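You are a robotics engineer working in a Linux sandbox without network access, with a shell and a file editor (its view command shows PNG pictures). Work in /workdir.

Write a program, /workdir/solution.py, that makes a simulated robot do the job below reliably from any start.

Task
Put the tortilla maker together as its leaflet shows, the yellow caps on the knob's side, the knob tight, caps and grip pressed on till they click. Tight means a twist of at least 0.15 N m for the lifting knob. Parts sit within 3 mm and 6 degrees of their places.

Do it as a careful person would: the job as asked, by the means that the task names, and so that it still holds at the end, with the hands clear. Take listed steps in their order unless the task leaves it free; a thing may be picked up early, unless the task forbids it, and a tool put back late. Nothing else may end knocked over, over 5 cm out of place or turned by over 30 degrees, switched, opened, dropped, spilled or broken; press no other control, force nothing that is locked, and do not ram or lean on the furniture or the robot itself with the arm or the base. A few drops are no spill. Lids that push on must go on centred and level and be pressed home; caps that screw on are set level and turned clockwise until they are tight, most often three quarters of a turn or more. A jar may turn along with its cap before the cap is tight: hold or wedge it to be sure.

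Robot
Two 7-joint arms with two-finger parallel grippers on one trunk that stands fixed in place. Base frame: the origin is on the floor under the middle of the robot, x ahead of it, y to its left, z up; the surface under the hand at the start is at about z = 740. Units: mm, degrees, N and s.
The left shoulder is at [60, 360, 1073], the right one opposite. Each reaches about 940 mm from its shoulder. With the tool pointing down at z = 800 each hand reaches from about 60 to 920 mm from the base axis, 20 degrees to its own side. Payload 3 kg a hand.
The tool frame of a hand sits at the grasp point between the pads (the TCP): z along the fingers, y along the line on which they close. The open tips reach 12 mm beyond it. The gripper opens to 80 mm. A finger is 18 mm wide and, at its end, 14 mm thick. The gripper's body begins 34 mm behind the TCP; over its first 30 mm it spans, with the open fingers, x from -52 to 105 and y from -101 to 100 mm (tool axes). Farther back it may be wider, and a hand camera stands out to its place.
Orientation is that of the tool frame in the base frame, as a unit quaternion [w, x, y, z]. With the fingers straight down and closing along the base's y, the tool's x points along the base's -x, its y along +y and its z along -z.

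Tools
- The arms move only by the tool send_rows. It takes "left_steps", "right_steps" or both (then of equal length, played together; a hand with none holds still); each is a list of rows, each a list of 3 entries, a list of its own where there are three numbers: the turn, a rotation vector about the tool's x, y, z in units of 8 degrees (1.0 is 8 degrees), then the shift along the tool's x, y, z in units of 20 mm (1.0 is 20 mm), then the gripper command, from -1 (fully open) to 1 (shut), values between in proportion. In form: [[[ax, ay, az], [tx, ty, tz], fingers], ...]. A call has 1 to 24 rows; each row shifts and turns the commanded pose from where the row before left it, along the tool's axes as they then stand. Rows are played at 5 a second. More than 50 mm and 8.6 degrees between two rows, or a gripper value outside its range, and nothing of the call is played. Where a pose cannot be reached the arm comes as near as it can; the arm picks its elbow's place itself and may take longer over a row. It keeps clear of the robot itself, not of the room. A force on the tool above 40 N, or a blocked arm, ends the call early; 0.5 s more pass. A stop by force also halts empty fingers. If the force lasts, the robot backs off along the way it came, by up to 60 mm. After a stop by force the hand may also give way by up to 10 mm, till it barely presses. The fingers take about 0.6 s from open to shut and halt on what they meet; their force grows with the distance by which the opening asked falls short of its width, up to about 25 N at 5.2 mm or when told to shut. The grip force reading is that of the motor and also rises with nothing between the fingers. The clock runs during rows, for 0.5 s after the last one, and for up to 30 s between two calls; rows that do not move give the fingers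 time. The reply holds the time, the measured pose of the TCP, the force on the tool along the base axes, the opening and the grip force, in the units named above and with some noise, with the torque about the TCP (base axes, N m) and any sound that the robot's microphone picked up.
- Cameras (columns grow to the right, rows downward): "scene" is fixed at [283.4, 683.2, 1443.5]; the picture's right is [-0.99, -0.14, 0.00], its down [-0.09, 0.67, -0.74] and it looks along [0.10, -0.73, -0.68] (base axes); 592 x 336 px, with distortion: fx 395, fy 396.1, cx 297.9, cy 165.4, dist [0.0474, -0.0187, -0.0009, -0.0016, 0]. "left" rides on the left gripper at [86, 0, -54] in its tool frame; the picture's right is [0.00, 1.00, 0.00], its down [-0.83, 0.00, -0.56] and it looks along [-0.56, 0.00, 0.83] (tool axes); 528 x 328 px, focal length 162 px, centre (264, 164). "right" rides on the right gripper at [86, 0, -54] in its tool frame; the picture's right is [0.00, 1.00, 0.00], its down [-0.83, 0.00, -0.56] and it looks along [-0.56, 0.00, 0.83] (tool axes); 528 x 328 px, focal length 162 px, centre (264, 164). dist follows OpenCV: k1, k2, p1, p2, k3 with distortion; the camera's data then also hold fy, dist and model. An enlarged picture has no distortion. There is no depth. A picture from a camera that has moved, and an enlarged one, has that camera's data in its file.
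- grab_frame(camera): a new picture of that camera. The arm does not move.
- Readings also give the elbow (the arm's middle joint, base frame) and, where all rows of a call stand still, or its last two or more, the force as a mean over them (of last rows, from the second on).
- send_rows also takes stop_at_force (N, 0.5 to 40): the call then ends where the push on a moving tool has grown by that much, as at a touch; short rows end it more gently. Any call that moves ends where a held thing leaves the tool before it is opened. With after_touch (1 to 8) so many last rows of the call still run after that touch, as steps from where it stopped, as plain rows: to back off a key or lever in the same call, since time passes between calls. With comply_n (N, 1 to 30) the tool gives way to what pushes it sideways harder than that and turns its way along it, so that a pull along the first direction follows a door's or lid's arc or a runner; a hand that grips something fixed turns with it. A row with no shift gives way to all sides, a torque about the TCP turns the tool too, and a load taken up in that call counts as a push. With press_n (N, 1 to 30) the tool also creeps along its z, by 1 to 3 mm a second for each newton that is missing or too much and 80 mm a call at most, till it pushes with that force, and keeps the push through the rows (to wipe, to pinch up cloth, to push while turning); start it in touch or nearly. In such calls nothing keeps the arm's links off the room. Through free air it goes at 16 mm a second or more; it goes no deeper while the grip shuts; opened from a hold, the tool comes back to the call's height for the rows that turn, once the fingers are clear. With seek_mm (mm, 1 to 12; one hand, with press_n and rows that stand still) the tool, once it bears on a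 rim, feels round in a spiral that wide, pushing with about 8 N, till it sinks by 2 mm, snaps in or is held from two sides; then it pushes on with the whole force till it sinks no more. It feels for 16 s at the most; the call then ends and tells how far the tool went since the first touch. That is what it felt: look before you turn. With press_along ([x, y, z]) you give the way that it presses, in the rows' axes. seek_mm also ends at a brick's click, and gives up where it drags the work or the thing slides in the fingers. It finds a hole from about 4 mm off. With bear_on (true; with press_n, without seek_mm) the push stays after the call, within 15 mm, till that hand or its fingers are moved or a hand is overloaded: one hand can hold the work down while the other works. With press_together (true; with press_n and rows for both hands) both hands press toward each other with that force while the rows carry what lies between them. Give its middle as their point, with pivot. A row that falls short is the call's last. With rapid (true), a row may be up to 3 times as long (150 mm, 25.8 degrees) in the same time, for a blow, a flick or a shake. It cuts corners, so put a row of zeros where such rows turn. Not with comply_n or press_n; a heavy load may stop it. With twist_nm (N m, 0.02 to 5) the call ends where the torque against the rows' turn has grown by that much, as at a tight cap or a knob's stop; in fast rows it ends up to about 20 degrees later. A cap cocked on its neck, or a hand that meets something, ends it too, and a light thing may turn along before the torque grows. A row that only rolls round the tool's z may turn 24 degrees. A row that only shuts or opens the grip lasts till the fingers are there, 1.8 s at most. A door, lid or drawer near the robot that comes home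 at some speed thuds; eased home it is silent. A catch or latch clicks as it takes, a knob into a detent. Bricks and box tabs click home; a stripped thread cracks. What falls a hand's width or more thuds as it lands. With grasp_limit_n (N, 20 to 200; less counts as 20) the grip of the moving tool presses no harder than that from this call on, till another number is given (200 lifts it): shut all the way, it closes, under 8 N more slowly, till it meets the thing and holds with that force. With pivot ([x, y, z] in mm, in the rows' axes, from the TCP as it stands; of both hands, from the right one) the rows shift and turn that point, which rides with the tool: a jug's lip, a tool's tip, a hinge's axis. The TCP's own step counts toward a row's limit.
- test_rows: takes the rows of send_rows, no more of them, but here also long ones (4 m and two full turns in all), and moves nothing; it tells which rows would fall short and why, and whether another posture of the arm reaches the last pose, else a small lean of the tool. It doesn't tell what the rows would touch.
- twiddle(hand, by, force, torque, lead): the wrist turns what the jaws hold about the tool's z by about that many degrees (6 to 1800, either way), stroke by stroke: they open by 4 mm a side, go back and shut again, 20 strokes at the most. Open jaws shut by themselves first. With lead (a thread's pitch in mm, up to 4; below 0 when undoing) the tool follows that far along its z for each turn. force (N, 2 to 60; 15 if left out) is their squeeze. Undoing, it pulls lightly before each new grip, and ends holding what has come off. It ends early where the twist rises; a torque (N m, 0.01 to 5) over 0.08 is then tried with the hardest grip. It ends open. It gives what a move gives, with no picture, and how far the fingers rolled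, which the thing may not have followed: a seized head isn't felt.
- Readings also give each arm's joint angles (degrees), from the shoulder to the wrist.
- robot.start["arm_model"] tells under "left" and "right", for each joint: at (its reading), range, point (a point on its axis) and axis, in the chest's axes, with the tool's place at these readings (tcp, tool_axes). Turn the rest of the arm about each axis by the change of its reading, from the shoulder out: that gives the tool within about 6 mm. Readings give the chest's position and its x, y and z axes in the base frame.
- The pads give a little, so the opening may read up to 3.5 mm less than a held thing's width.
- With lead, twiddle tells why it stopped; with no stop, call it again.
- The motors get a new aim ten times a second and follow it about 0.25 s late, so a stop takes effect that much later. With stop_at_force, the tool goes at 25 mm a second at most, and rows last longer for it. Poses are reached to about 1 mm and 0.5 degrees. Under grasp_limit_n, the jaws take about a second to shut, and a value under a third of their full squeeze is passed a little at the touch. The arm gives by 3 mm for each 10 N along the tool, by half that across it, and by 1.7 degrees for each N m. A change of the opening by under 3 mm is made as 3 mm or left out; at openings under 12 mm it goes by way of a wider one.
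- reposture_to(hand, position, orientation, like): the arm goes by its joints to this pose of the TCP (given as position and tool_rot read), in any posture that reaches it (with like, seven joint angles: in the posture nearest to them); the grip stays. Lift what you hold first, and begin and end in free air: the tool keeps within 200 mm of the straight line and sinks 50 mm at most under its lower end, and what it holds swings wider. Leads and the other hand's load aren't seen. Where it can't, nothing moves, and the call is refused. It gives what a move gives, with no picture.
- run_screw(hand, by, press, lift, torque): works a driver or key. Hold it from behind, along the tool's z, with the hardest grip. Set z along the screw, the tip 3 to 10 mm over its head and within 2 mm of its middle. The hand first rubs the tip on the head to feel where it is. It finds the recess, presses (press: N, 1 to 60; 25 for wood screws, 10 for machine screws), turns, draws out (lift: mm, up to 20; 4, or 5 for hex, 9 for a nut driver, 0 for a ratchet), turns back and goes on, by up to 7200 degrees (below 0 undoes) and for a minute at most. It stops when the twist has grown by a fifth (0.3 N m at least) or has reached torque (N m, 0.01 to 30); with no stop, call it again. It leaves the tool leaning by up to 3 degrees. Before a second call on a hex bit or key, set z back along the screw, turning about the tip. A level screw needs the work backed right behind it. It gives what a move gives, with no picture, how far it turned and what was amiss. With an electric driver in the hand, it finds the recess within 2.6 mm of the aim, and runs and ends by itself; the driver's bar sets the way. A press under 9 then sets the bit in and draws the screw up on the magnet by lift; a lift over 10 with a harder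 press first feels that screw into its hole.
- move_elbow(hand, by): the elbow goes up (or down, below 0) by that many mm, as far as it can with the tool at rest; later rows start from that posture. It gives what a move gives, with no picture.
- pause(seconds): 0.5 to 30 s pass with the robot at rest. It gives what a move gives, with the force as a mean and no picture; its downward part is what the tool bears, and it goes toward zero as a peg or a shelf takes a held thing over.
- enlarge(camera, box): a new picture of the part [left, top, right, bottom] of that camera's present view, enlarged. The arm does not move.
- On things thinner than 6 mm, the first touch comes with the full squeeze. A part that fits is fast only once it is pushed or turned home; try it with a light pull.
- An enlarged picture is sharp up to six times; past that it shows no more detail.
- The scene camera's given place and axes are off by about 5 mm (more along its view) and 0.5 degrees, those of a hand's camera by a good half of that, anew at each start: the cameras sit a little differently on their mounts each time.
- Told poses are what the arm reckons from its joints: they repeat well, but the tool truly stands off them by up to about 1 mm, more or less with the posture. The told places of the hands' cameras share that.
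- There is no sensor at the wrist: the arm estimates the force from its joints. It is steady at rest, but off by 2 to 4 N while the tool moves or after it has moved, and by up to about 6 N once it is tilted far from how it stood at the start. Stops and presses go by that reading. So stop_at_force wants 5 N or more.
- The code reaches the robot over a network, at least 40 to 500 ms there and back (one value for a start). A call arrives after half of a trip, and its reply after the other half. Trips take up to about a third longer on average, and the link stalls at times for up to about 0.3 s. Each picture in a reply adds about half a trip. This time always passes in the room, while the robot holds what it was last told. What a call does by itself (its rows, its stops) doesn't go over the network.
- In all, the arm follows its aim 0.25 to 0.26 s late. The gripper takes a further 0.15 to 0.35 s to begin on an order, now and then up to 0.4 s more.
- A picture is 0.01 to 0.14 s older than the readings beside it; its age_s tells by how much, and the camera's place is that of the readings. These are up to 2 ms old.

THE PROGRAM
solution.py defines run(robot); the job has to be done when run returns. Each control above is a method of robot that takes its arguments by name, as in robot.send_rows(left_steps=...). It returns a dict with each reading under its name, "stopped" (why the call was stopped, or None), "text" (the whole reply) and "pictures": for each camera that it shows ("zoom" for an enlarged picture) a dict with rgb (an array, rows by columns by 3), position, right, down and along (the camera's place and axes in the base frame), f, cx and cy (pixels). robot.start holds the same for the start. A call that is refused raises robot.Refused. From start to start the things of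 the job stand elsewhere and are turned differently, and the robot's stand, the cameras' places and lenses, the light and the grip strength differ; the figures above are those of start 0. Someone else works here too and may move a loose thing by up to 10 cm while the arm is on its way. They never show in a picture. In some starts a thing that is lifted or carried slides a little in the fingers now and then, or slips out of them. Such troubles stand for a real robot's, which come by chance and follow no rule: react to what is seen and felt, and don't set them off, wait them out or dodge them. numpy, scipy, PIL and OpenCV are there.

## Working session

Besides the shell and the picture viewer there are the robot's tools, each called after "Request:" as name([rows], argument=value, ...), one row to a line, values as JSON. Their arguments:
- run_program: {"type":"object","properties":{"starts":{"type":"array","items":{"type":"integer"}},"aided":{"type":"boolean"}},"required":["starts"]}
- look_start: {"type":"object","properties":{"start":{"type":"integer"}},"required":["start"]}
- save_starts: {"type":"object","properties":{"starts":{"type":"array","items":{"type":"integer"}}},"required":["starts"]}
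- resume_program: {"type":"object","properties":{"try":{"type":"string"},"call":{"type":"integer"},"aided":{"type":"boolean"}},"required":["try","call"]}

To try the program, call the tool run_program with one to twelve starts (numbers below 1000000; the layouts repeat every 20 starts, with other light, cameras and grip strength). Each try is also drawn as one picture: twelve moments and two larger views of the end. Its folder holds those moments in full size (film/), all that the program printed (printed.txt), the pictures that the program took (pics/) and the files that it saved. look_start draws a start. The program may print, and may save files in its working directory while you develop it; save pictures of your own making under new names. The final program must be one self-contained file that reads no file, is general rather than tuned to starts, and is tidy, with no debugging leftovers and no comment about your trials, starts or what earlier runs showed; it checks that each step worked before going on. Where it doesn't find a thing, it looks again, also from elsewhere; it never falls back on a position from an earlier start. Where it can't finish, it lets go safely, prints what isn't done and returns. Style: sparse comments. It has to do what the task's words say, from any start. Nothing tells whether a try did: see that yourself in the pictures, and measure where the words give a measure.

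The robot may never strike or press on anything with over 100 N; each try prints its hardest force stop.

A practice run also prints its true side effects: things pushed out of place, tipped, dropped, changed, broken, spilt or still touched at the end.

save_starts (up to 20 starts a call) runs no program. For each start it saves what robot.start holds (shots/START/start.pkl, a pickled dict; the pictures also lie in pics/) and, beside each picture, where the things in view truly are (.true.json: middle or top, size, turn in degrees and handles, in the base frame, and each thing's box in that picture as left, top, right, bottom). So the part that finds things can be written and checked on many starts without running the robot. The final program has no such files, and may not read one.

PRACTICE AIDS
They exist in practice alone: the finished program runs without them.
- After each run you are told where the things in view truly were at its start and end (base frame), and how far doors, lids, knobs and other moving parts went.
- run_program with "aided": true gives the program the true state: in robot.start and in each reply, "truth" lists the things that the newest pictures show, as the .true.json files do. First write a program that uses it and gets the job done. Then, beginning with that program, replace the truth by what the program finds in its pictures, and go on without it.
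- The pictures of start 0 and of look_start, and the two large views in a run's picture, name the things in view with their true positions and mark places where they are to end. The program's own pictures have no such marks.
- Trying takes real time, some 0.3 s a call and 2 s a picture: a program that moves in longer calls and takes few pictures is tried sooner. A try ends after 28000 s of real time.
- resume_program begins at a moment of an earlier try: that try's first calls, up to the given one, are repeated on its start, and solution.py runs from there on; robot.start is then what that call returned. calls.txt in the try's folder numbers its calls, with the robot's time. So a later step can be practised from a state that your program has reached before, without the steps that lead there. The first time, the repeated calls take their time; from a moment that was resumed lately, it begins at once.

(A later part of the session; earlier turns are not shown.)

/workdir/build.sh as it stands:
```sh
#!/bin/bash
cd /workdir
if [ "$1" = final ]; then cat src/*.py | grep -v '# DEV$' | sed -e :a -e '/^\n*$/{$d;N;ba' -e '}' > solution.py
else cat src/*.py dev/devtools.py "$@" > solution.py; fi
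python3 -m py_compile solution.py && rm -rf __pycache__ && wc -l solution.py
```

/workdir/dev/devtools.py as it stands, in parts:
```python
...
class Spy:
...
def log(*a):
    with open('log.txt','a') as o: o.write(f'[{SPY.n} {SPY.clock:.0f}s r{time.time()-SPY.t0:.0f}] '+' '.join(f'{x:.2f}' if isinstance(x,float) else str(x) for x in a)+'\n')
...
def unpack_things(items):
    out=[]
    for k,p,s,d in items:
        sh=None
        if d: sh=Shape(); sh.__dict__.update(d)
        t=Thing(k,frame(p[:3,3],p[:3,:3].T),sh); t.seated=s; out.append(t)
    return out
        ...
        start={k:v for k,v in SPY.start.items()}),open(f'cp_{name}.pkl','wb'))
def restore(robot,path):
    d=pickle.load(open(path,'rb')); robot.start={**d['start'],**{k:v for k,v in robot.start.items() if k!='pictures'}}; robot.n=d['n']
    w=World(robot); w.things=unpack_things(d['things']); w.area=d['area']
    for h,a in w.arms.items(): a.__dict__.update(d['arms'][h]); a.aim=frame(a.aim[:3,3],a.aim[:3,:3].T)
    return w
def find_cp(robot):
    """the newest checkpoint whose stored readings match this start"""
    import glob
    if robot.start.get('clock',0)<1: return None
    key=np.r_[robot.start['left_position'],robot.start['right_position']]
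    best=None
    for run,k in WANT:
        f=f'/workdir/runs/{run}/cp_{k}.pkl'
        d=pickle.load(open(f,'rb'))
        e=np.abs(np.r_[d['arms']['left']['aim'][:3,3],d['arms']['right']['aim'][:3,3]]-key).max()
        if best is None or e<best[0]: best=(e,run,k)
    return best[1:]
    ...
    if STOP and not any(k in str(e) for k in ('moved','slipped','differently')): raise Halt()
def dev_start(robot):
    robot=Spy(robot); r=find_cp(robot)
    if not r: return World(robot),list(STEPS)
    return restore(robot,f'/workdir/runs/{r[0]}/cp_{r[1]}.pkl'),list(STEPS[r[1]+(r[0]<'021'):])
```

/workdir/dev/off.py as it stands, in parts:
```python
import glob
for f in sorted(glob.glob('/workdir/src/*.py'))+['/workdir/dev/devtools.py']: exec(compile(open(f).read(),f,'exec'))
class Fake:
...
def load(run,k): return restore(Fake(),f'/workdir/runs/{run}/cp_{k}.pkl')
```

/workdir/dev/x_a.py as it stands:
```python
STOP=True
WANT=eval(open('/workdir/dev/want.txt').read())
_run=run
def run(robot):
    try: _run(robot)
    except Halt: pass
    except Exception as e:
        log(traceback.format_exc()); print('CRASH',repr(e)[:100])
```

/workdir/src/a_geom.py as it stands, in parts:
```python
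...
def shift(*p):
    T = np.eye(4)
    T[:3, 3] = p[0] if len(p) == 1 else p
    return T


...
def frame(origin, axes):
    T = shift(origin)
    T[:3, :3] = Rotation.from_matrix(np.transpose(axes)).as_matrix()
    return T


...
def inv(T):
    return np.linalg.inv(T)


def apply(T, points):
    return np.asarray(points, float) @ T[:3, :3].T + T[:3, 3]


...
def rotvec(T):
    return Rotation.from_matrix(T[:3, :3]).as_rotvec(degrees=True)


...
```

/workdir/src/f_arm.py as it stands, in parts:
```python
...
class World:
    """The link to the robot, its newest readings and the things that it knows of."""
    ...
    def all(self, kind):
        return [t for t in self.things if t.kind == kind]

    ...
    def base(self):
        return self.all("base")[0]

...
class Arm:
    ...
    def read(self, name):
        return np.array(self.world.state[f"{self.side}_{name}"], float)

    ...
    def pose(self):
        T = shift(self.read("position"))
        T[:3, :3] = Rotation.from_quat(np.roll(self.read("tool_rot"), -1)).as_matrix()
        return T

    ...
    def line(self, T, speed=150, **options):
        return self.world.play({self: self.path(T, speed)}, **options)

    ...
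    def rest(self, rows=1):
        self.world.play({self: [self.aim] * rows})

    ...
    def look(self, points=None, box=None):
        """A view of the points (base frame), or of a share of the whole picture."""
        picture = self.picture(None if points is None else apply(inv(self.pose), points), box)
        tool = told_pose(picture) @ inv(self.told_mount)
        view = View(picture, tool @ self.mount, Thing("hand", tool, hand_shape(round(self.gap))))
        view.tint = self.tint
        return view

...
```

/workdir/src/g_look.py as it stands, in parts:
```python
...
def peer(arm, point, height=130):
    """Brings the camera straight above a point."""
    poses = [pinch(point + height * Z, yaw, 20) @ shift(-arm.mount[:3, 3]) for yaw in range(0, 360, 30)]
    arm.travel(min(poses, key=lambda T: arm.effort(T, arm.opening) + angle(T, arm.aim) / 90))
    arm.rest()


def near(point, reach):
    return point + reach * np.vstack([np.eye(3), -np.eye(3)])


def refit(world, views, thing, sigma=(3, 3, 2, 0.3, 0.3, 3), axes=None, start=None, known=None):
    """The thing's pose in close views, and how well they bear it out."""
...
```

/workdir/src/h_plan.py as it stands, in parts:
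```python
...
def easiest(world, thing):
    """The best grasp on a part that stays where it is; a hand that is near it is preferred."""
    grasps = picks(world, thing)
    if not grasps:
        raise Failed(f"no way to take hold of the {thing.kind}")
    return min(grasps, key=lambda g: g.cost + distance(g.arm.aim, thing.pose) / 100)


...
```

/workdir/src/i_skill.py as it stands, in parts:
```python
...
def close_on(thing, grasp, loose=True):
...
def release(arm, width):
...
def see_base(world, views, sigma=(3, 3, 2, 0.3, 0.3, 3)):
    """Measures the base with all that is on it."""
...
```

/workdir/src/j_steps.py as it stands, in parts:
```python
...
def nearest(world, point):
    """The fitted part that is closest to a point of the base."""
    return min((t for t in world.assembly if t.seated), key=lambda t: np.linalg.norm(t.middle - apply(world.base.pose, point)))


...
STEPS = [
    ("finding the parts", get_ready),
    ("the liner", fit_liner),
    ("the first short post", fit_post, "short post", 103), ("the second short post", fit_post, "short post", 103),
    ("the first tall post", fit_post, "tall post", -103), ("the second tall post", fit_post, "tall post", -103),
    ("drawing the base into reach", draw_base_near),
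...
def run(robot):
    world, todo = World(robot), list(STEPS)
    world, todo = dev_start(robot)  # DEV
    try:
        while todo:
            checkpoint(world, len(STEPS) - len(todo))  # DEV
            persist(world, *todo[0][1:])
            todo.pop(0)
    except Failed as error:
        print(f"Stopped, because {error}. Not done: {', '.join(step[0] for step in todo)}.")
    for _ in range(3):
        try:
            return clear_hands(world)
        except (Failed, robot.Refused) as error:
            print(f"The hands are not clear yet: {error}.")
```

```bash
cd /workdir && python3 - <<'E'
import re
s=open('src/j_steps.py').read()
s=s.replace("""    world, todo = World(robot), list(STEPS)
    world, todo = dev_start(robot)  # DEV
""","""    robot = dev_robot(robot)  # DEV
    world, todo = World(robot), list(STEPS)
    todo = dev_restore(world)  # DEV
""")
open('src/j_steps.py','w').write(s)
s=open('dev/devtools.py').read()
i=s.index('def dev_start')
s=s[:i]+'''def dev_robot(robot):
    global CP
    robot=Spy(robot); r=find_cp(robot); CP=None
    if r:
        d=pickle.load(open(f'/workdir/runs/{r[0]}/cp_{r[1]}.pkl','rb')); CP=(r,d)
        robot.start={**d['start'],**{k:v for k,v in robot.start.items() if k not in ('pictures','arm_model')}}; robot.n=d['n']
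    return robot
def dev_restore(w):
    if not CP: return list(STEPS)
    r,d=CP; w.things=unpack_things(d['things']); w.area=d['area']
    for h,a in w.arms.items(): a.__dict__.update(d['arms'][h]); a.aim=frame(a.aim[:3,3],a.aim[:3,:3].T)
    return list(STEPS[r[1]+(r[0]<'021'):])
'''
i=s.index('def restore('); j=s.index('def find_cp')
s=s[:i]+s[j:]
open('dev/devtools.py','w').write(s)
E
./build.sh dev/x_a.py; cat dev/lg.sh dev/rw.sh dev/off.py dev/ed.py dev/mont.py; ls runs | tail -8
```

```text
2008 solution.py
#!/bin/bash
# lg.sh run [n] : tail of log without tracebacks
grep -v -E "\] found|^  |^$|weak fit" /workdir/runs/$1/log.txt | cut -c1-${3:-200} | tail -${2:-30}
#!/bin/bash
# rw.sh run from to side
awk -v a=$2 -v b=$3 '/^#[0-9]+ /{n=substr($1,2)+0; p=(n>=a&&n<=b)} p' /workdir/runs/$1/raw.txt | grep -v enlarge | grep -E "^#|^($4)_(pos|joint|force|finger)|stopp|sound|click" | sed 's/_joint angles//; s/_position//; s/left_//; s/right_//' | cut -c1-70| tr '\n' ' ' | sed 's/#/\n#/g'; echo
import glob
for f in sorted(glob.glob('/workdir/src/*.py'))+['/workdir/dev/devtools.py']: exec(compile(open(f).read(),f,'exec'))
class Fake:
    start={}; Refused=Exception; n=0; clock=0; t0=time.time()
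SPY=Fake()
def log(*a): print(*a)
def show(*a): pass
def load(run,k): return restore(Fake(),f'/workdir/runs/{run}/cp_{k}.pkl')
import glob,re
def sub(old,new,count=1):
    hits=[p for p in glob.glob('/workdir/src/*.py')+['/workdir/dev/devtools.py'] if old in open(p).read()]
    assert len(hits)==1,(hits,old)
    s=open(hits[0]).read(); assert count==0 or s.count(old)==count,(s.count(old),old)
    open(hits[0],'w').write(s.replace(old,new))
def redef(name,new):
    """replace def name (top-level or method, by indentation of new)"""
    ind=re.match(r' *',new.lstrip('\n')).group() if new.strip() else ('    ' if name.startswith('.') else '')
    name=name.lstrip('.')
    pat=re.compile(r'^'+ind+r'def '+name+r'\(.*\n(?:(?:'+ind+r' .*)?\n)*',re.M)
    hits=[p for p in glob.glob('/workdir/src/*.py') if pat.search(open(p).read())]
    assert len(hits)==1,(hits,name)
    s=open(hits[0]).read(); assert len(pat.findall(s))==1,name
    open(hits[0],'w').write(pat.sub(lambda m:(new.strip('\n')+m.group()[len(m.group().rstrip('\n')):]) if new.strip() else '',s))
import sys,cv2,numpy as np,glob
# usage: mont.py out cols flip files...
out,cols,flip=sys.argv[1],int(sys.argv[2]),int(sys.argv[3])
ims=[]
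for f in sys.argv[4:]:
    im=cv2.imread(f)
    if flip and 'scene' not in f and 'film' not in f: im=im[::-1,::-1].copy()
    cv2.putText(im,f.split('/')[-1][:-4],(3,14),0,0.45,(0,255,255),1)
    ims.append(im)
h=max(i.shape[0] for i in ims);w=max(i.shape[1] for i in ims)
ims=[cv2.copyMakeBorder(i,0,h-i.shape[0],0,w-i.shape[1],0) for i in ims]
while len(ims)%cols: ims.append(np.zeros_like(ims[0]))
cv2.imwrite('/workdir/view/'+out+'.png',np.vstack([np.hstack(ims[i:i+cols]) for i in range(0,len(ims),cols)]))
014_start13
015_start13
016_start13
017_start13
018_start13
019_start13
020_start13
021_start13
```

Request:
resume_program(try="019_start13", call=530)

```text
start 13: the program ran to its end; ended at 740 s after 76 calls; force stops 0; side effects: none; picture: runs/022_start13/film.png
truly, at the start (base frame, mm): tortilla maker base middle [570.0, -109.0, 752.0], turned -86.0 degrees; press liner middle [672.0, -357.0, 751.0], turned -173.0 degrees; short press post middle [396.0, -201.0, 773.0], turned 90.0 degrees; short press post middle [363.0, 20.0, 773.0], turned 53.0 degrees; tall press post middle [370.0, 88.0, 785.0], turned 15.0 degrees; tall press post middle [454.0, 257.0, 785.0], turned 114.0 degrees; pressing plate middle [643.0, 108.0, 762.0], turned -90.0 degrees; press lever middle [635.0, 269.0, 751.0], turned -102.0 degrees; hinge pin middle [420.0, -311.0, 755.0], turned 4.0 degrees; hinge pin middle [460.0, -308.0, 755.0], turned 4.0 degrees; lifting knob middle [472.0, -515.0, 754.0], turned 169.0 degrees; pin cap middle [425.0, -401.0, 755.0], turned 4.0 degrees; pin cap middle [465.0, -399.0, 755.0], turned 4.0 degrees; lever grip middle [503.0, -344.0, 759.0], turned 4.0 degrees; post holder middle [430.0, 97.0, 750.0],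 turned -90.0 degrees; pin rest middle [464.0, -347.0, 747.0], turned -86.0 degrees
truly, at the end (base frame, mm): tortilla maker base middle [570.0, -107.0, 752.0], turned -85.0 degrees; press liner middle [570.0, -122.0, 771.0], turned -85.0 degrees; short press post middle [674.0, -125.0, 781.0], turned 94.0 degrees; short press post middle [670.0, -73.0, 781.0], turned -85.0 degrees; tall press post middle [469.0, -143.0, 793.0], turned -85.0 degrees; tall press post middle [465.0, -90.0, 793.0], turned 95.0 degrees; pressing plate middle [585.0, -105.0, 786.0], turned -85.0 degrees; press lever middle [585.0, -106.0, 820.0], turned -84.0 degrees; hinge pin middle [672.0, -95.0, 797.0], turned 6.0 degrees; hinge pin middle [467.0, -113.0, 820.0], turned -173.0 degrees; lifting knob middle [524.0, -165.0, 798.0], turned -58.0 degrees; pin cap middle [676.0, -145.0, 796.0], turned 150.0 degrees; pin cap middle [464.0, -399.0, 755.0], turned 4.0 degrees; lever grip middle [503.0, -344.0, 759.0], turned 4.0 degrees; tortilla maker leaflet middle [874.0, -38.0, 873.0], turned -86.0 degrees; pin rest middle [464.0, -347.0, 747.0], turned -86.0 degrees
truly, parts that move: brown carton right bottom flap turns from 90 (shut) to 0 (open) degrees: -0 at the start, -0 to -0 on the way, -0 at the end; brown carton right wall turns from 90 (shut) to 0 (open) degrees: 2 at the start, 2 to 2 on the way, 2 at the end
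606 the cap did not click
```

```bash
cd /workdir && cat >> dev/off.py <<'E'
def load(run,k):
    global CP
    d=pickle.load(open(f'/workdir/runs/{run}/cp_{k}.pkl','rb')); CP=((run,k),d); r=Fake(); r.start=d['start']
    w=World(r); dev_restore(w); return w
E
cut -c1-220 runs/022_start13/log.txt | grep -v "^  " | head -90
```

```text
[530 0s r0] CHECKPOINT 12
[530 0s r1] take cap right [ 424.79 -400.89  753.65] 7.84 [-180.    0.    0.]
[538 648s r12] advance [  0.02  -0.35 -25.  ] moved [  0.5  -0.7 -24.5] left 0.49 [-0.4  0.   1.1] False
[539 650s r14] closed 17.00 38.9 [-0.5  1.1  2.4]
[553 667s r35] advance [ 0.38 -5.99  0.03] moved [ 1.1 -6.3  0.3] left -0.36 [ 0.   0.9 -0.5] False
[557 668s r38] anchor [ 0.07 -0.06 -0.  ]
[557 668s r38] align cap daim [ 0.04  9.86 -1.87] 0.35 hold [-12.63  -0.05   9.43] base [ 569.82 -108.03  737.97] [ -0.37  -0.19 -86.03]
[562 671s r42] anchor [ 0.11 -0.3   0.  ]
[562 671s r42] align cap daim [-0.16 -0.48 -0.23] 0.64 hold [-12.72   0.     9.49] base [ 570.88 -107.57  736.78] [  0.04  -0.56 -86.43]
[565 676s r52] advance [-0.74 11.68 -0.06] moved [-0.2 10.1  0.7] left 1.61 [ 0.3 -3.8  2. ] False
[566 678s r58] squeeze 6.06 1.19 of 9.39 drift -0.50 [-0.4 -6.   1.6] [-0.9  6.1  0.7]
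[567 679s r62] squeeze 2.11 8.48 of 9.39 drift -3.98 [-0.8 -2.4  1.1] [-1.1  1.8 -1.2]
[568 680s r66] squeeze 4.70 8.38 of 9.39 drift -3.08 [-2.2 -6.4  1.6] [-0.8  3.1 -1.4]
[569 681s r71] squeeze 7.01 8.47 of 9.39 drift -2.78 [ -2.1 -10.6   4. ] [-0.9  3.5 -1.4]
[570 682s r75] squeeze 9.72 8.56 of 9.39 drift -1.60 [ -1.6 -14.9   3.3] [-1.1  4.6  0.9]
[571 683s r79] squeeze 12.12 8.65 of 9.39 drift -1.19 [ -0.9 -16.7   2.8] [-0.5  7.6 -0.2]
[572 684s r83] squeeze 15.26 9.08 of 9.39 drift -1.13 [ -2.3 -20.7   3.3] [-0.2 10.  -0.6]
[573 686s r87] squeeze 18.20 9.35 of 9.39 drift -0.40 [ -0.8 -23.3   3.7] [-1.5 13.1 -0.4]
[574 686s r91] squeeze 21.21 9.64 of 9.39 drift -0.29 [ -1.  -25.6   4.1] [-0.6 16.9 -0.6]
[588 718s r129] advance [-0.38  5.99 -0.03] moved [ 0.   6.3 -0.2] left -0.29 [-0.2 -0.9  0.6] False
[589 719s r132] squeeze 2.49 1.28 of 5.92 drift -0.97 [ 0.3 -3.2  0.8] [ 0.5  1.8 -0.1]
[590 720s r135] squeeze 5.65 1.45 of 5.92 drift -0.50 [ 0.7 -5.4  0.7] [0.5 5.9 0.6]
[591 721s r139] squeeze 7.63 1.74 of 5.92 drift -0.15 [ 0.8 -7.3  1. ] [-0.6  7.9  0.4]
[592 722s r143] squeeze 10.29 2.13 of 5.92 drift -0.27 [  1.1 -10.2   0.6] [-0.9 10.3  0.3]
[593 723s r147] squeeze 12.95 2.73 of 5.92 drift -1.09 [  1.3 -12.8   0.8] [-1.  13.  -0.2]
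[594 724s r150] squeeze 14.44 2.94 of 5.92 drift -0.89 [  0.9 -15.    0.5] [-1.1 13.8 -0.1]
[595 725s r154] squeeze 17.33 3.09 of 5.92 drift -0.79 [  0.8 -18.2   0.7] [-1.2 16.4 -0.4]
[596 726s r157] squeeze 20.46 3.20 of 5.92 drift -0.81 [  1.8 -22.1   0.6] [-1.3 18.7 -0.7]
[597 727s r160] squeeze 23.19 3.14 of 5.92 drift -0.56 [  1.1 -24.9   0.3] [-1.6 21.4 -0.5]
[598 728s r164] squeeze 25.07 3.44 of 5.92 drift -0.58 [  0.4 -26.8   1.6] [-1.6 23.3 -1.1]
[599 729s r167] squeeze 28.86 3.57 of 5.92 drift -0.70 [  0.8 -30.1   0.9] [-1.2 27.6 -1.8]
[600 730s r170] squeeze 31.23 4.16 of 5.92 drift -0.83 [  1.5 -33.   -0.3] [-1.1 29.4 -2.9]
[606 740s r184] FAILED Failed('the cap did not click') 
```

View /workdir/runs/022_start13/film.png

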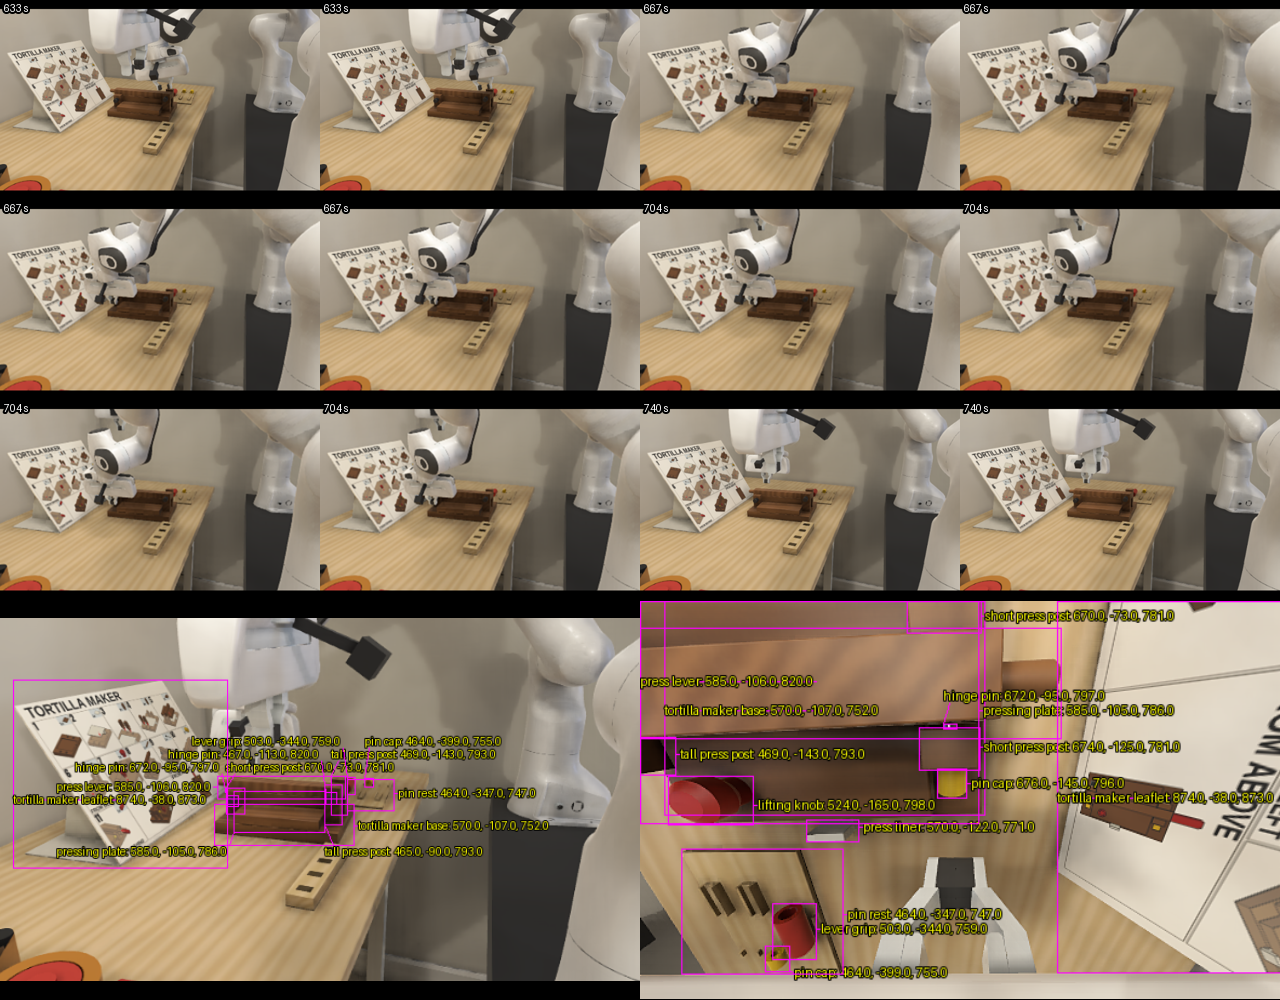

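```bash
cd /workdir && grep -v -E "^(#|left_|right_|chest|clock)" runs/022_start13/raw.txt | cut -c1-150 | sort | uniq -c | sort -rn | head -20; ls runs/022_start13 runs/022_start13/pics | head -60
```

```text
     15 right joints allow a turn about the tool's z of: [50.0, -340.0]
      8 right joints allow a turn about the tool's z of: [0.0, -170.0]
      5 right joints allow a turn about the tool's z of: [270.0, -160.0]
      5 right joints allow a turn about the tool's z of: [0.0, -160.0]
      5 left joints allow a turn about the tool's z of: [170.0, 0.0]
      5 5.96 times; it has an f, cx and cy of its own
      4 left joints allow a turn about the tool's z of: [180.0, 0.0]
      3 right joints allow a turn about the tool's z of: [270.0, -110.0]
      3 left joints allow a turn about the tool's z of: [170.0, -20.0]
      2 right joints allow a turn about the tool's z of: [70.0, -170.0]
      2 right joints allow a turn about the tool's z of: [40.0, -340.0]
      2 right joints allow a turn about the tool's z of: [190.0, -160.0]
      2 right joints allow a turn about the tool's z of: [120.0, -170.0]
      2 right joints allow a turn about the tool's z of: [10.0, -170.0]
      2 left joints allow a turn about the tool's z of: [180.0, -80.0]
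      2 left joints allow a turn about the tool's z of: [180.0, -60.0]
      2 left joints allow a turn about the tool's z of: [180.0, -50.0]
      2 left joints allow a turn about the tool's z of: [180.0, -200.0]
      2 left joints allow a turn about the tool's z of: [180.0, -10.0]
      1 right joints allow a turn about the tool's z of: [80.0, -170.0]
runs/022_start13:
calls.txt
cp_12.pkl
film
film.png
fit_0536_001_cap.jpg
fit_0536_002_cap.jpg
fit_0542_003_cap.jpg
fit_0542_004_cap.jpg
fit_0551_005_pin.jpg
fit_0557_006_cap.jpg
fit_0557_007_cap.jpg
fit_0557_008_base.jpg
fit_0557_009_short.jpg
fit_0562_010_cap.jpg
fit_0562_011_cap.jpg
fit_0562_012_base.jpg
fit_0562_013_short.jpg
fit_0586_014_cap.jpg
log.txt
pics
printed.txt
raw.txt
solution.py

runs/022_start13/pics:
583_zoom.json
583_zoom.png
588_zoom.json
588_zoom.png
589_zoom.json
589_zoom.png
595_zoom.json
595_zoom.png
603_zoom.json
603_zoom.png
604_zoom.json
604_zoom.png
609_zoom.json
609_zoom.png
610_zoom.json
610_zoom.png
611_zoom.json
611_zoom.png
614_zoom.json
614_zoom.png
615_zoom.json
615_zoom.png
616_zoom.json
616_zoom.png
640_zoom.json
640_zoom.png
641_zoom.json
641_zoom.png
```

```bash
cd /workdir && grep -v -E "^(#|left_|right_|chest|clock|.* joints allow)" runs/022_start13/raw.txt | cut -c1-150 | grep -v -E "times;|zoom|picture" | sort | uniq -c | sort -rn | head; cd runs/022_start13/pics; python3 ../../../dev/mont.py m 2 1 611_zoom.png 616_zoom.png 640_zoom.png 641_zoom.png 604_zoom.png 603_zoom.png; grep -A22 "^#600" ../raw.txt
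```

```text
#600 send_rows {}
clock: 730.0
left_position: [673.9, -31.1, 797.7]
left_tool_rot: [0.084, 0.676, 0.728, -0.079]
left_force: [-1.1, 29.4, -2.9]
left_wrist_torque: [0.22, 0.09, -0.15]
left_finger_gap: 0.0
left_grasp_force: 30.5
left_joint angles: [16.0, 51.0, 17.8, 88.2, -4.0, 35.4, -56.0]
left_elbow: [337.0, 254.1, 1211.0]
right_position: [679.7, -162.3, 801.4]
right_tool_rot: [-0.088, 0.684, 0.719, 0.084]
right_force: [1.5, -33.0, -0.3]
right_wrist_torque: [-0.37, -0.07, 0.0]
right_finger_gap: 0.0
right_grasp_force: 30.6
right_joint angles: [12.0, 39.1, 4.2, 105.2, 19.7, 34.5, 86.1]
right_elbow: [315.9, -298.9, 1267.0]
left joints allow a turn about the tool's z of: [180.0, 0.0]
right joints allow a turn about the tool's z of: [20.0, -340.0]
chest position: [0.1, 0.0, 1072.8]
chest axes: [[1.0, 0.0, -0.0001], [0.0, 1.0, 0.0001], [0.0001, -0.0001, 1.0]]
#601 send_rows {}
```

View /workdir/view/m.png

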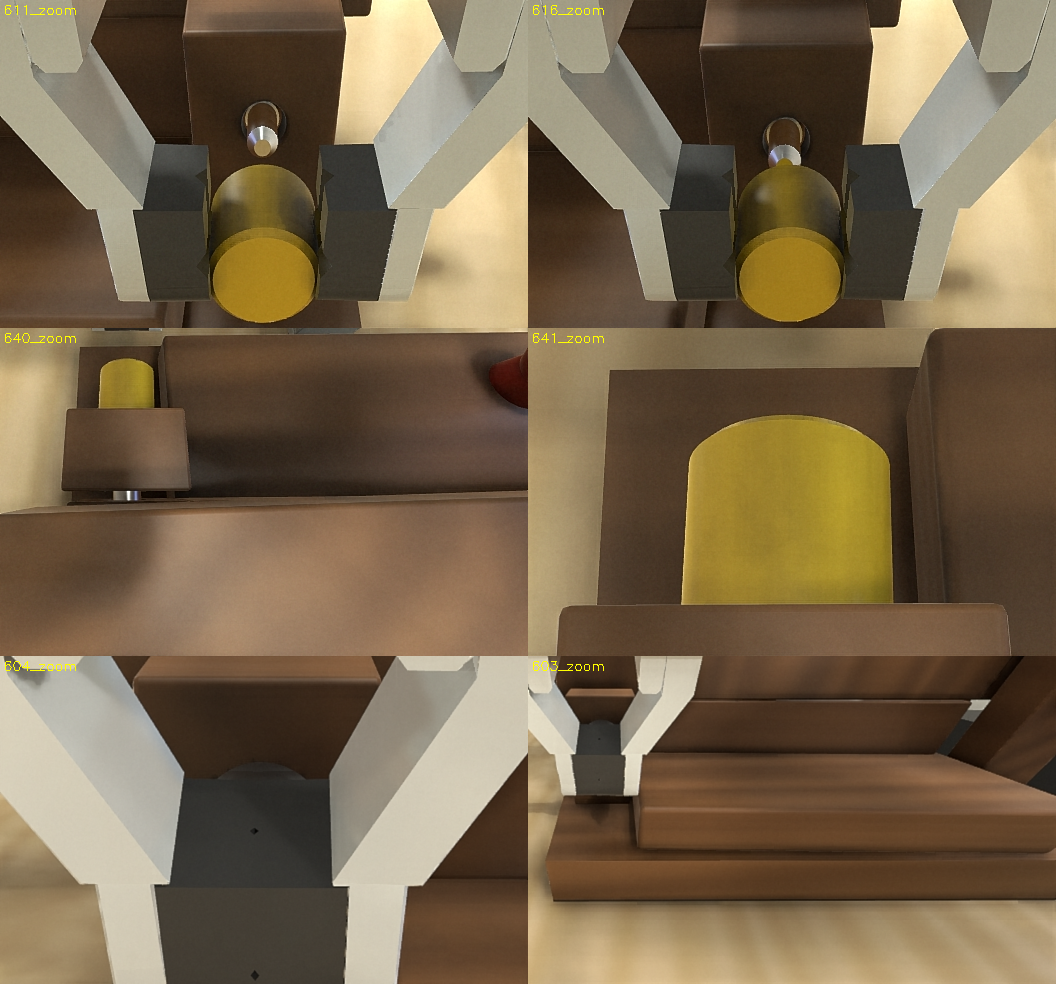

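```bash
cd /workdir; grep -l -i -E "sound|click|thud|heard" runs/*/raw.txt runs/*/calls.txt 2>/dev/null; cat runs/*/raw.txt | grep -v -E "^(#|left_|right_|chest|clock|.* joints allow)" | grep -v -E "times;|zoom|picture" | sed -E 's/[-0-9.]+/N/g' | cut -c1-170 | sort | uniq -c | sort -rn | head -20; ls start0/pics shots/13 shots/13/pics; python3 -c "
import json
d=json.load(open('shots/13/pics/000_scene.true.json'))
print(str(d)[:1800])"
```

```text
     14 stopped in row N (right hand): the force on the tool changed by as much as was asked; the commanded pose now lies on the row's line, as far along as the tool got
      4 strokes: N
      4 stopped in row N (left hand): the force on the tool changed by as much as was asked; the commanded pose now lies on the row's line, as far along as the tool got
      4 fingers rolled: N
      2 stopped in row N (right hand): the torque grew by the amount asked; the commanded pose is now the measured one
      1 the left tool went since the first touch: [N, N, N]
      1 stopped: the force on the tool changed by as much as was asked; the commanded pose is now the measured one
      1 stopped in row N (right hand): the held thing left the tool; the commanded pose is now the measured one
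shots/13:
pics
start.pkl

shots/13/pics:
000_left.json
000_left.png
000_left.true.json
000_right.json
000_right.png
000_right.true.json
000_scene.json
000_scene.png
000_scene.true.json

start0/pics:
000_left.json
000_left.png
000_right.json
000_right.png
000_scene.json
000_scene.png
{'time_s': 0.0, 'things': [{'name': 'tortilla maker base', 'centre': [570.0, -109.0, 752.0], 'size': [170.0, 250.0, 24.0], 'yaw': -86.0, 'tilt': 0, 'foot_top_z': [740.0, 764.0], 'box': [198, 164, 327, 210]}, {'name': 'press liner', 'centre': [672.0, -357.0, 751.0], 'size': [168.0, 140.0, 22.0], 'yaw': -173.0, 'tilt': 0, 'foot_top_z': [740.0, 762.0], 'box': [230, 144, 295, 163]}, {'name': 'short press post', 'centre': [396.0, -201.0, 773.0], 'size': [20.0, 30.0, 66.0], 'yaw': 90.0, 'tilt': 0, 'foot_top_z': [740.0, 806.0], 'box': [343, 156, 358, 186]}, {'name': 'short press post', 'centre': [363.0, 20.0, 773.0], 'size': [20.0, 30.0, 66.0], 'yaw': 53.0, 'tilt': 0, 'foot_top_z': [740.0, 806.0], 'box': [337, 192, 353, 231]}, {'name': 'tall press post', 'centre': [370.0, 88.0, 785.0], 'size': [20.0, 30.0, 90.0], 'yaw': 15.0, 'tilt': 0, 'foot_top_z': [740.0, 830.0], 'box': [325, 193, 337, 247]}, {'name': 'tall press post', 'centre': [454.0, 257.0, 785.0], 'size': [20.0, 30.0, 90.0], 'yaw': 114.0, 'tilt': 0, 'foot_top_z': [740.0, 830.0], 'box': [233, 231, 256, 292]}, {'name': 'pressing plate', 'centre': [643.0, 108.0, 762.0], 'size': [160.0, 205.0, 45.0], 'yaw': -90.0, 'tilt': 0, 'foot_top_z': [740.0, 785.0], 'box': [127, 195, 253, 256]}, {'name': 'press lever', 'centre': [635.0, 269.0, 751.0], 'size': [30.0, 22.0, 267.0], 'yaw': -102.0, 'tilt': 90, 'foot_top_z': [740.0, 762.0], 'box': [75, 238, 209, 304]}, {'name': 'hinge pin', 'centre': [420.0, -311.0, 755.0], 'size': [18.0, 18.0, 103.0], 'yaw': 4.0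, 'tilt': 90, 'foot_top_z': [746.0, 764.0]}, {'name': 'hinge pin', 'centre': [460.0, -308.0, 755.0], 'size': [18.0, 18.0, 103.0], 'yaw': 4.0, 'tilt': 90, 'foot_top_z': [746.0, 764.0], 'box': [327, 155, 339, 171]}, {'name': 'lifting knob', 'centre': [472.0, -515.0, 754.0], 'size': [
```

Request:
look_start(start=13)

```text
clock: 0.0
left_position: [480.4, 72.4, 1019.4]
left_tool_rot: [0.0, -0.001, 1.0, 0.0]
left_force: [0.0, 0.0, 0.0]
left_wrist_torque: [0.0, 0.0, 0.0]
left_finger_gap: 80.0
left_grasp_force: 0.0
left_joint angles: [28.4, -3.0, 6.0, 130.2, 0.4, 52.8, 34.2]
left_elbow: [113.0, 322.0, 1392.9]
right_position: [537.8, -347.4, 1035.6]
right_tool_rot: [0.0, -0.001, 1.0, 0.0]
right_force: [0.0, 0.0, 0.0]
right_wrist_torque: [0.0, 0.0, 0.0]
right_finger_gap: 80.0
right_grasp_force: 0.2
right_joint angles: [1.3, -9.5, 0.2, 135.0, 0.0, 54.5, 1.4]
right_elbow: [88.9, -359.2, 1398.2]
chest position: [-0.0, 0.1, 1072.8]
chest axes: [[1.0, 0.0004, 0.0], [-0.0004, 1.0, 0.0], [0.0, 0.0, 1.0]]
pictures: runs/023_start13/pics/000_scene.png, runs/023_start13/pics/000_right.png, runs/023_start13/pics/000_left.png
```

View /workdir/runs/023_start13/pics/000_right.png

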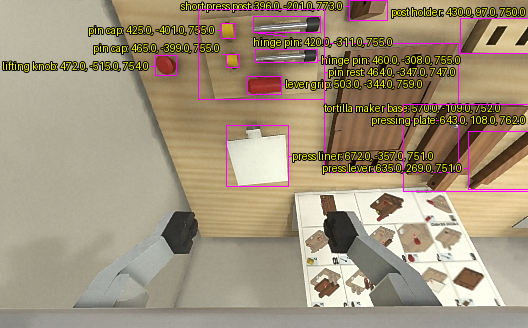

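```bash
cd /workdir && ls runs/023_start13 runs/023_start13/pics; cat runs/023_start13/pics/000_right.json | head -50; grep -i cap runs/020_start13/log.txt | head; grep -E "squeeze|advance|press" runs/020_start13/log.txt | cut -c1-200; ls view
```

```text
runs/023_start13:
pics

runs/023_start13/pics:
000_left.json
000_left.png
000_right.json
000_right.png
000_scene.json
000_scene.png
{"position": [452.0, -346.2, 1090.2], "right": [-0.0013, 1.0, -0.0001], "down": [0.8267, 0.0011, 0.5627], "along": [0.5627, 0.0006, -0.8267], "f": 161.9, "cx": 264.0, "cy": 164.0, "age_s": 0.044}[530 0s r3] take cap right [ 424.79 -400.89  753.65] 6.78 [-180.    0.    0.]
[557 671s r50] align cap daim [-0.   10.13 -0.01] [ 0.03 -0.03  0.25] lag [-0.19 -0.04  0.02] hold [-11.99  -0.07   9.37] base [ 570.04 -109.59  739.81] [ -0.21  -0.19 -86.11]
[562 674s r59] align cap daim [ 0.85  1.34 -1.5 ] [0.01 0.4  0.28] lag [0.32 0.43 0.13] hold [-12.11  -0.07   9.5 ] base [ 570.09 -108.65  738.94] [ -0.5    0.14 -85.82]
[567 676s r63] align cap daim [ 0.25 -0.27 -0.18] [0.03 0.15 0.08] lag [ 0.47 -0.02  0.23] hold [-12.11  -0.07   9.44] base [ 570.07 -109.04  739.14] [ -0.58   0.28 -85.74]
[582 696s r125] FAILED the first cap Failed('no free way for the left arm') Traceback (most recent call last):
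  File "solution.py", line 1717, in fit_cap
    push_fit(world, "cap", seat, 26, (0, 0, 0), pin)
  File "solution.py", line 1717, in fit_cap
    push_fit(world, "cap", seat, 26, (0, 0, 0), pin)
[538 650s r15] advance [  0.03  -0.34 -25.  ] moved [ -0.2   0.3 -23.9] left 1.11 [0.9 0.7 1.3] True
[569 682s r79] advance [-1.59 24.95 -0.12] moved [-1.8 17.3  0.7] left 7.62 [ 0.  -1.7 -0.2] True
a.png
b.png
c.png
m.png
scenes0.png
scenes1.png
```

```bash
cd /workdir && tail -3 runs/022_start13/calls.txt | cut -c1-150; grep -n -E "^(61[5-9]|620)" runs/022_start13/calls.txt | cut -c1-120; cat > dev/x_cap.py <<'E'
STOP=True
WANT=[('022_start13',12)]
def run(robot):
  try:
    robot=dev_robot(robot); w=World(robot); dev_restore(w)
    L,R=w.arms['left'],w.arms['right']
    for a in (L,R): a.aim=a.pose; a.opening=0
    cap=min(w.all('cap'),key=lambda t:t.pose[0,3]); pin=nearest(w,(-3,103,57))
    R.rest(); see_base(w,[R.look(w.base.points)])
    cap.pose=w.base.pose@shift(38.5,103,57)
    def gapview(tag):
        for x in (38,-37):
            p=apply(w.base.pose,(x,103,57)); peer(R,p,135)
            vs=[R.look(w.base.points),R.look(near(p,22)),R.look(near(apply(w.base.pose,(0,103,57)),60))]
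            for k,v in enumerate(vs): cv2.imwrite(f'gap_{tag}_{x}_{k}.png',v.rgb[::-1,::-1,::-1])
            see_base(w,vs)
            t=cap if x>0 else pin
            T,s=refit(w,vs,t,(2,2,1,1,1,1)); t.pose=T
            log(tag,t.kind,s,(inv(w.base.pose)@T)[:3,3],rotvec(inv(w.base.pose)@T))
    gapview('a')
    g=easiest(w,cap); close_on(cap,g,loose=False); a=g.arm
    out=w.base.pose[:3,0]; p0=a.pose[:3,3]
    for k in range(8):
        a.line(shift(0.7*out)@a.aim); a.rest(2); log('pull',(a.pose[:3,3]-p0)@out,a.read('force')@out)
        if abs(a.read('force')@out)>5: break
    a.line(a.pose); release(a,18)
    gapview('b')
  except Exception as e:
    log(traceback.format_exc()); print('CRASH',repr(e)[:100])
E
./build.sh dev/x_cap.py
```

```text
604 735.1 s send_rows
605 736.3 s send_rows
606 739.9 s reposture_to
2029 solution.py
```

Request:
resume_program(try="022_start13", call=606)

```text
start 13: the program ran to its end; ended at 791 s after 52 calls; force stops 0; side effects: none; picture: runs/024_start13/film.png
truly, at the start (base frame, mm): tortilla maker base middle [570.0, -109.0, 752.0], turned -86.0 degrees; press liner middle [672.0, -357.0, 751.0], turned -173.0 degrees; short press post middle [396.0, -201.0, 773.0], turned 90.0 degrees; short press post middle [363.0, 20.0, 773.0], turned 53.0 degrees; tall press post middle [370.0, 88.0, 785.0], turned 15.0 degrees; tall press post middle [454.0, 257.0, 785.0], turned 114.0 degrees; pressing plate middle [643.0, 108.0, 762.0], turned -90.0 degrees; press lever middle [635.0, 269.0, 751.0], turned -102.0 degrees; hinge pin middle [420.0, -311.0, 755.0], turned 4.0 degrees; hinge pin middle [460.0, -308.0, 755.0], turned 4.0 degrees; lifting knob middle [472.0, -515.0, 754.0],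 turned 169.0 degrees; pin cap middle [425.0, -401.0, 755.0], turned 4.0 degrees; pin cap middle [465.0, -399.0, 755.0], turned 4.0 degrees; lever grip middle [503.0, -344.0, 759.0], turned 4.0 degrees; post holder middle [430.0, 97.0, 750.0], turned -90.0 degrees; pin rest middle [464.0, -347.0, 747.0], turned -86.0 degrees
truly, at the end (base frame, mm): tortilla maker base middle [570.0, -107.0, 752.0], turned -85.0 degrees; short press post middle [674.0, -125.0, 781.0], turned 94.0 degrees; short press post middle [670.0, -73.0, 781.0], turned -85.0 degrees; tall press post middle [469.0, -143.0, 793.0], turned -85.0 degrees; tall press post middle [465.0, -90.0, 793.0], turned 95.0 degrees; pressing plate middle [585.0, -105.0, 786.0], turned -85.0 degrees; press lever middle [585.0, -106.0, 820.0], turned -84.0 degrees; hinge pin middle [672.0, -95.0, 797.0], turned 7.0 degrees; hinge pin middle [467.0, -113.0, 820.0], turned -173.0 degrees; pin cap middle [464.0, -399.0, 755.0], turned 4.0 degrees; lever grip middle [503.0, -344.0, 759.0], turned 4.0 degrees; tortilla maker leaflet middle [874.0, -38.0, 873.0], turned -86.0 degrees; post holder middle [430.0, 97.0, 750.0], turned -90.0 degrees; red tape gun middle [555.0, 467.0, 769.0], turned 5.0 degrees; brown carton right bottom flap middle [430.0, 650.0, 744.0], turned to -0.0 degrees (shut 90.0, open 0.0); pin rest middle [464.0, -347.0, 747.0], turned -86.0 degrees
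truly, parts that move: brown carton right bottom flap turns from 90 (shut) to 0 (open) degrees: -0 at the start, -0 to -0 on the way, -0 at the end; brown carton right wall turns from 90 (shut) to 0 (open) degrees: 2 at the start, 2 to 2 on the way, 2 at the end
```

```bash
cd /workdir/runs/024_start13 && cut -c1-200 log.txt; python3 ../../dev/mont.py m 2 0 gap_a_38_1.png gap_a_-37_1.png gap_b_38_1.png gap_b_-37_1.png gap_a_38_2.png gap_b_38_2.png
```

```text
[537 743s r5] a cap 1.00 [ 36.7  102.29  58.5 ] [ 0.26  0.35 -0.91]
[543 747s r9] a pin 1.00 [-54.27 102.46  57.26] [ 0.05  0.59 -0.35]
[543 747s r10] take cap right [ 675.77 -144.75  797.1 ] 1.14 [-180.    0.    0.]
[549 761s r20] advance [ -0.01   0.23 -25.  ] moved [  0.    0.1 -25.2] left -0.20 [-0.1 -0.1  1.6] False
[550 762s r22] closed 17.00 38.8 [ 0.  -0.2  1.2]
[552 764s r27] pull 0.00 0.10
[554 766s r32] pull 0.91 0.06
[556 768s r37] pull 2.25 -0.18
[558 770s r41] pull 2.25 -0.18
[560 772s r46] pull 3.00 -0.89
[562 774s r51] pull 4.12 -0.54
[564 776s r55] pull 4.12 -0.63
[566 777s r60] pull 5.12 -1.55
[576 786s r69]    weak fit fit_0576_007_cap 0.61
[576 786s r69] b cap 0.61 [ 35.94 102.47  56.6 ] [ 0.11  0.99 -0.14]
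[582 790s r73] b pin 0.88 [-53.98 102.64  56.79] [ 0.03  0.49 -0.62]
```

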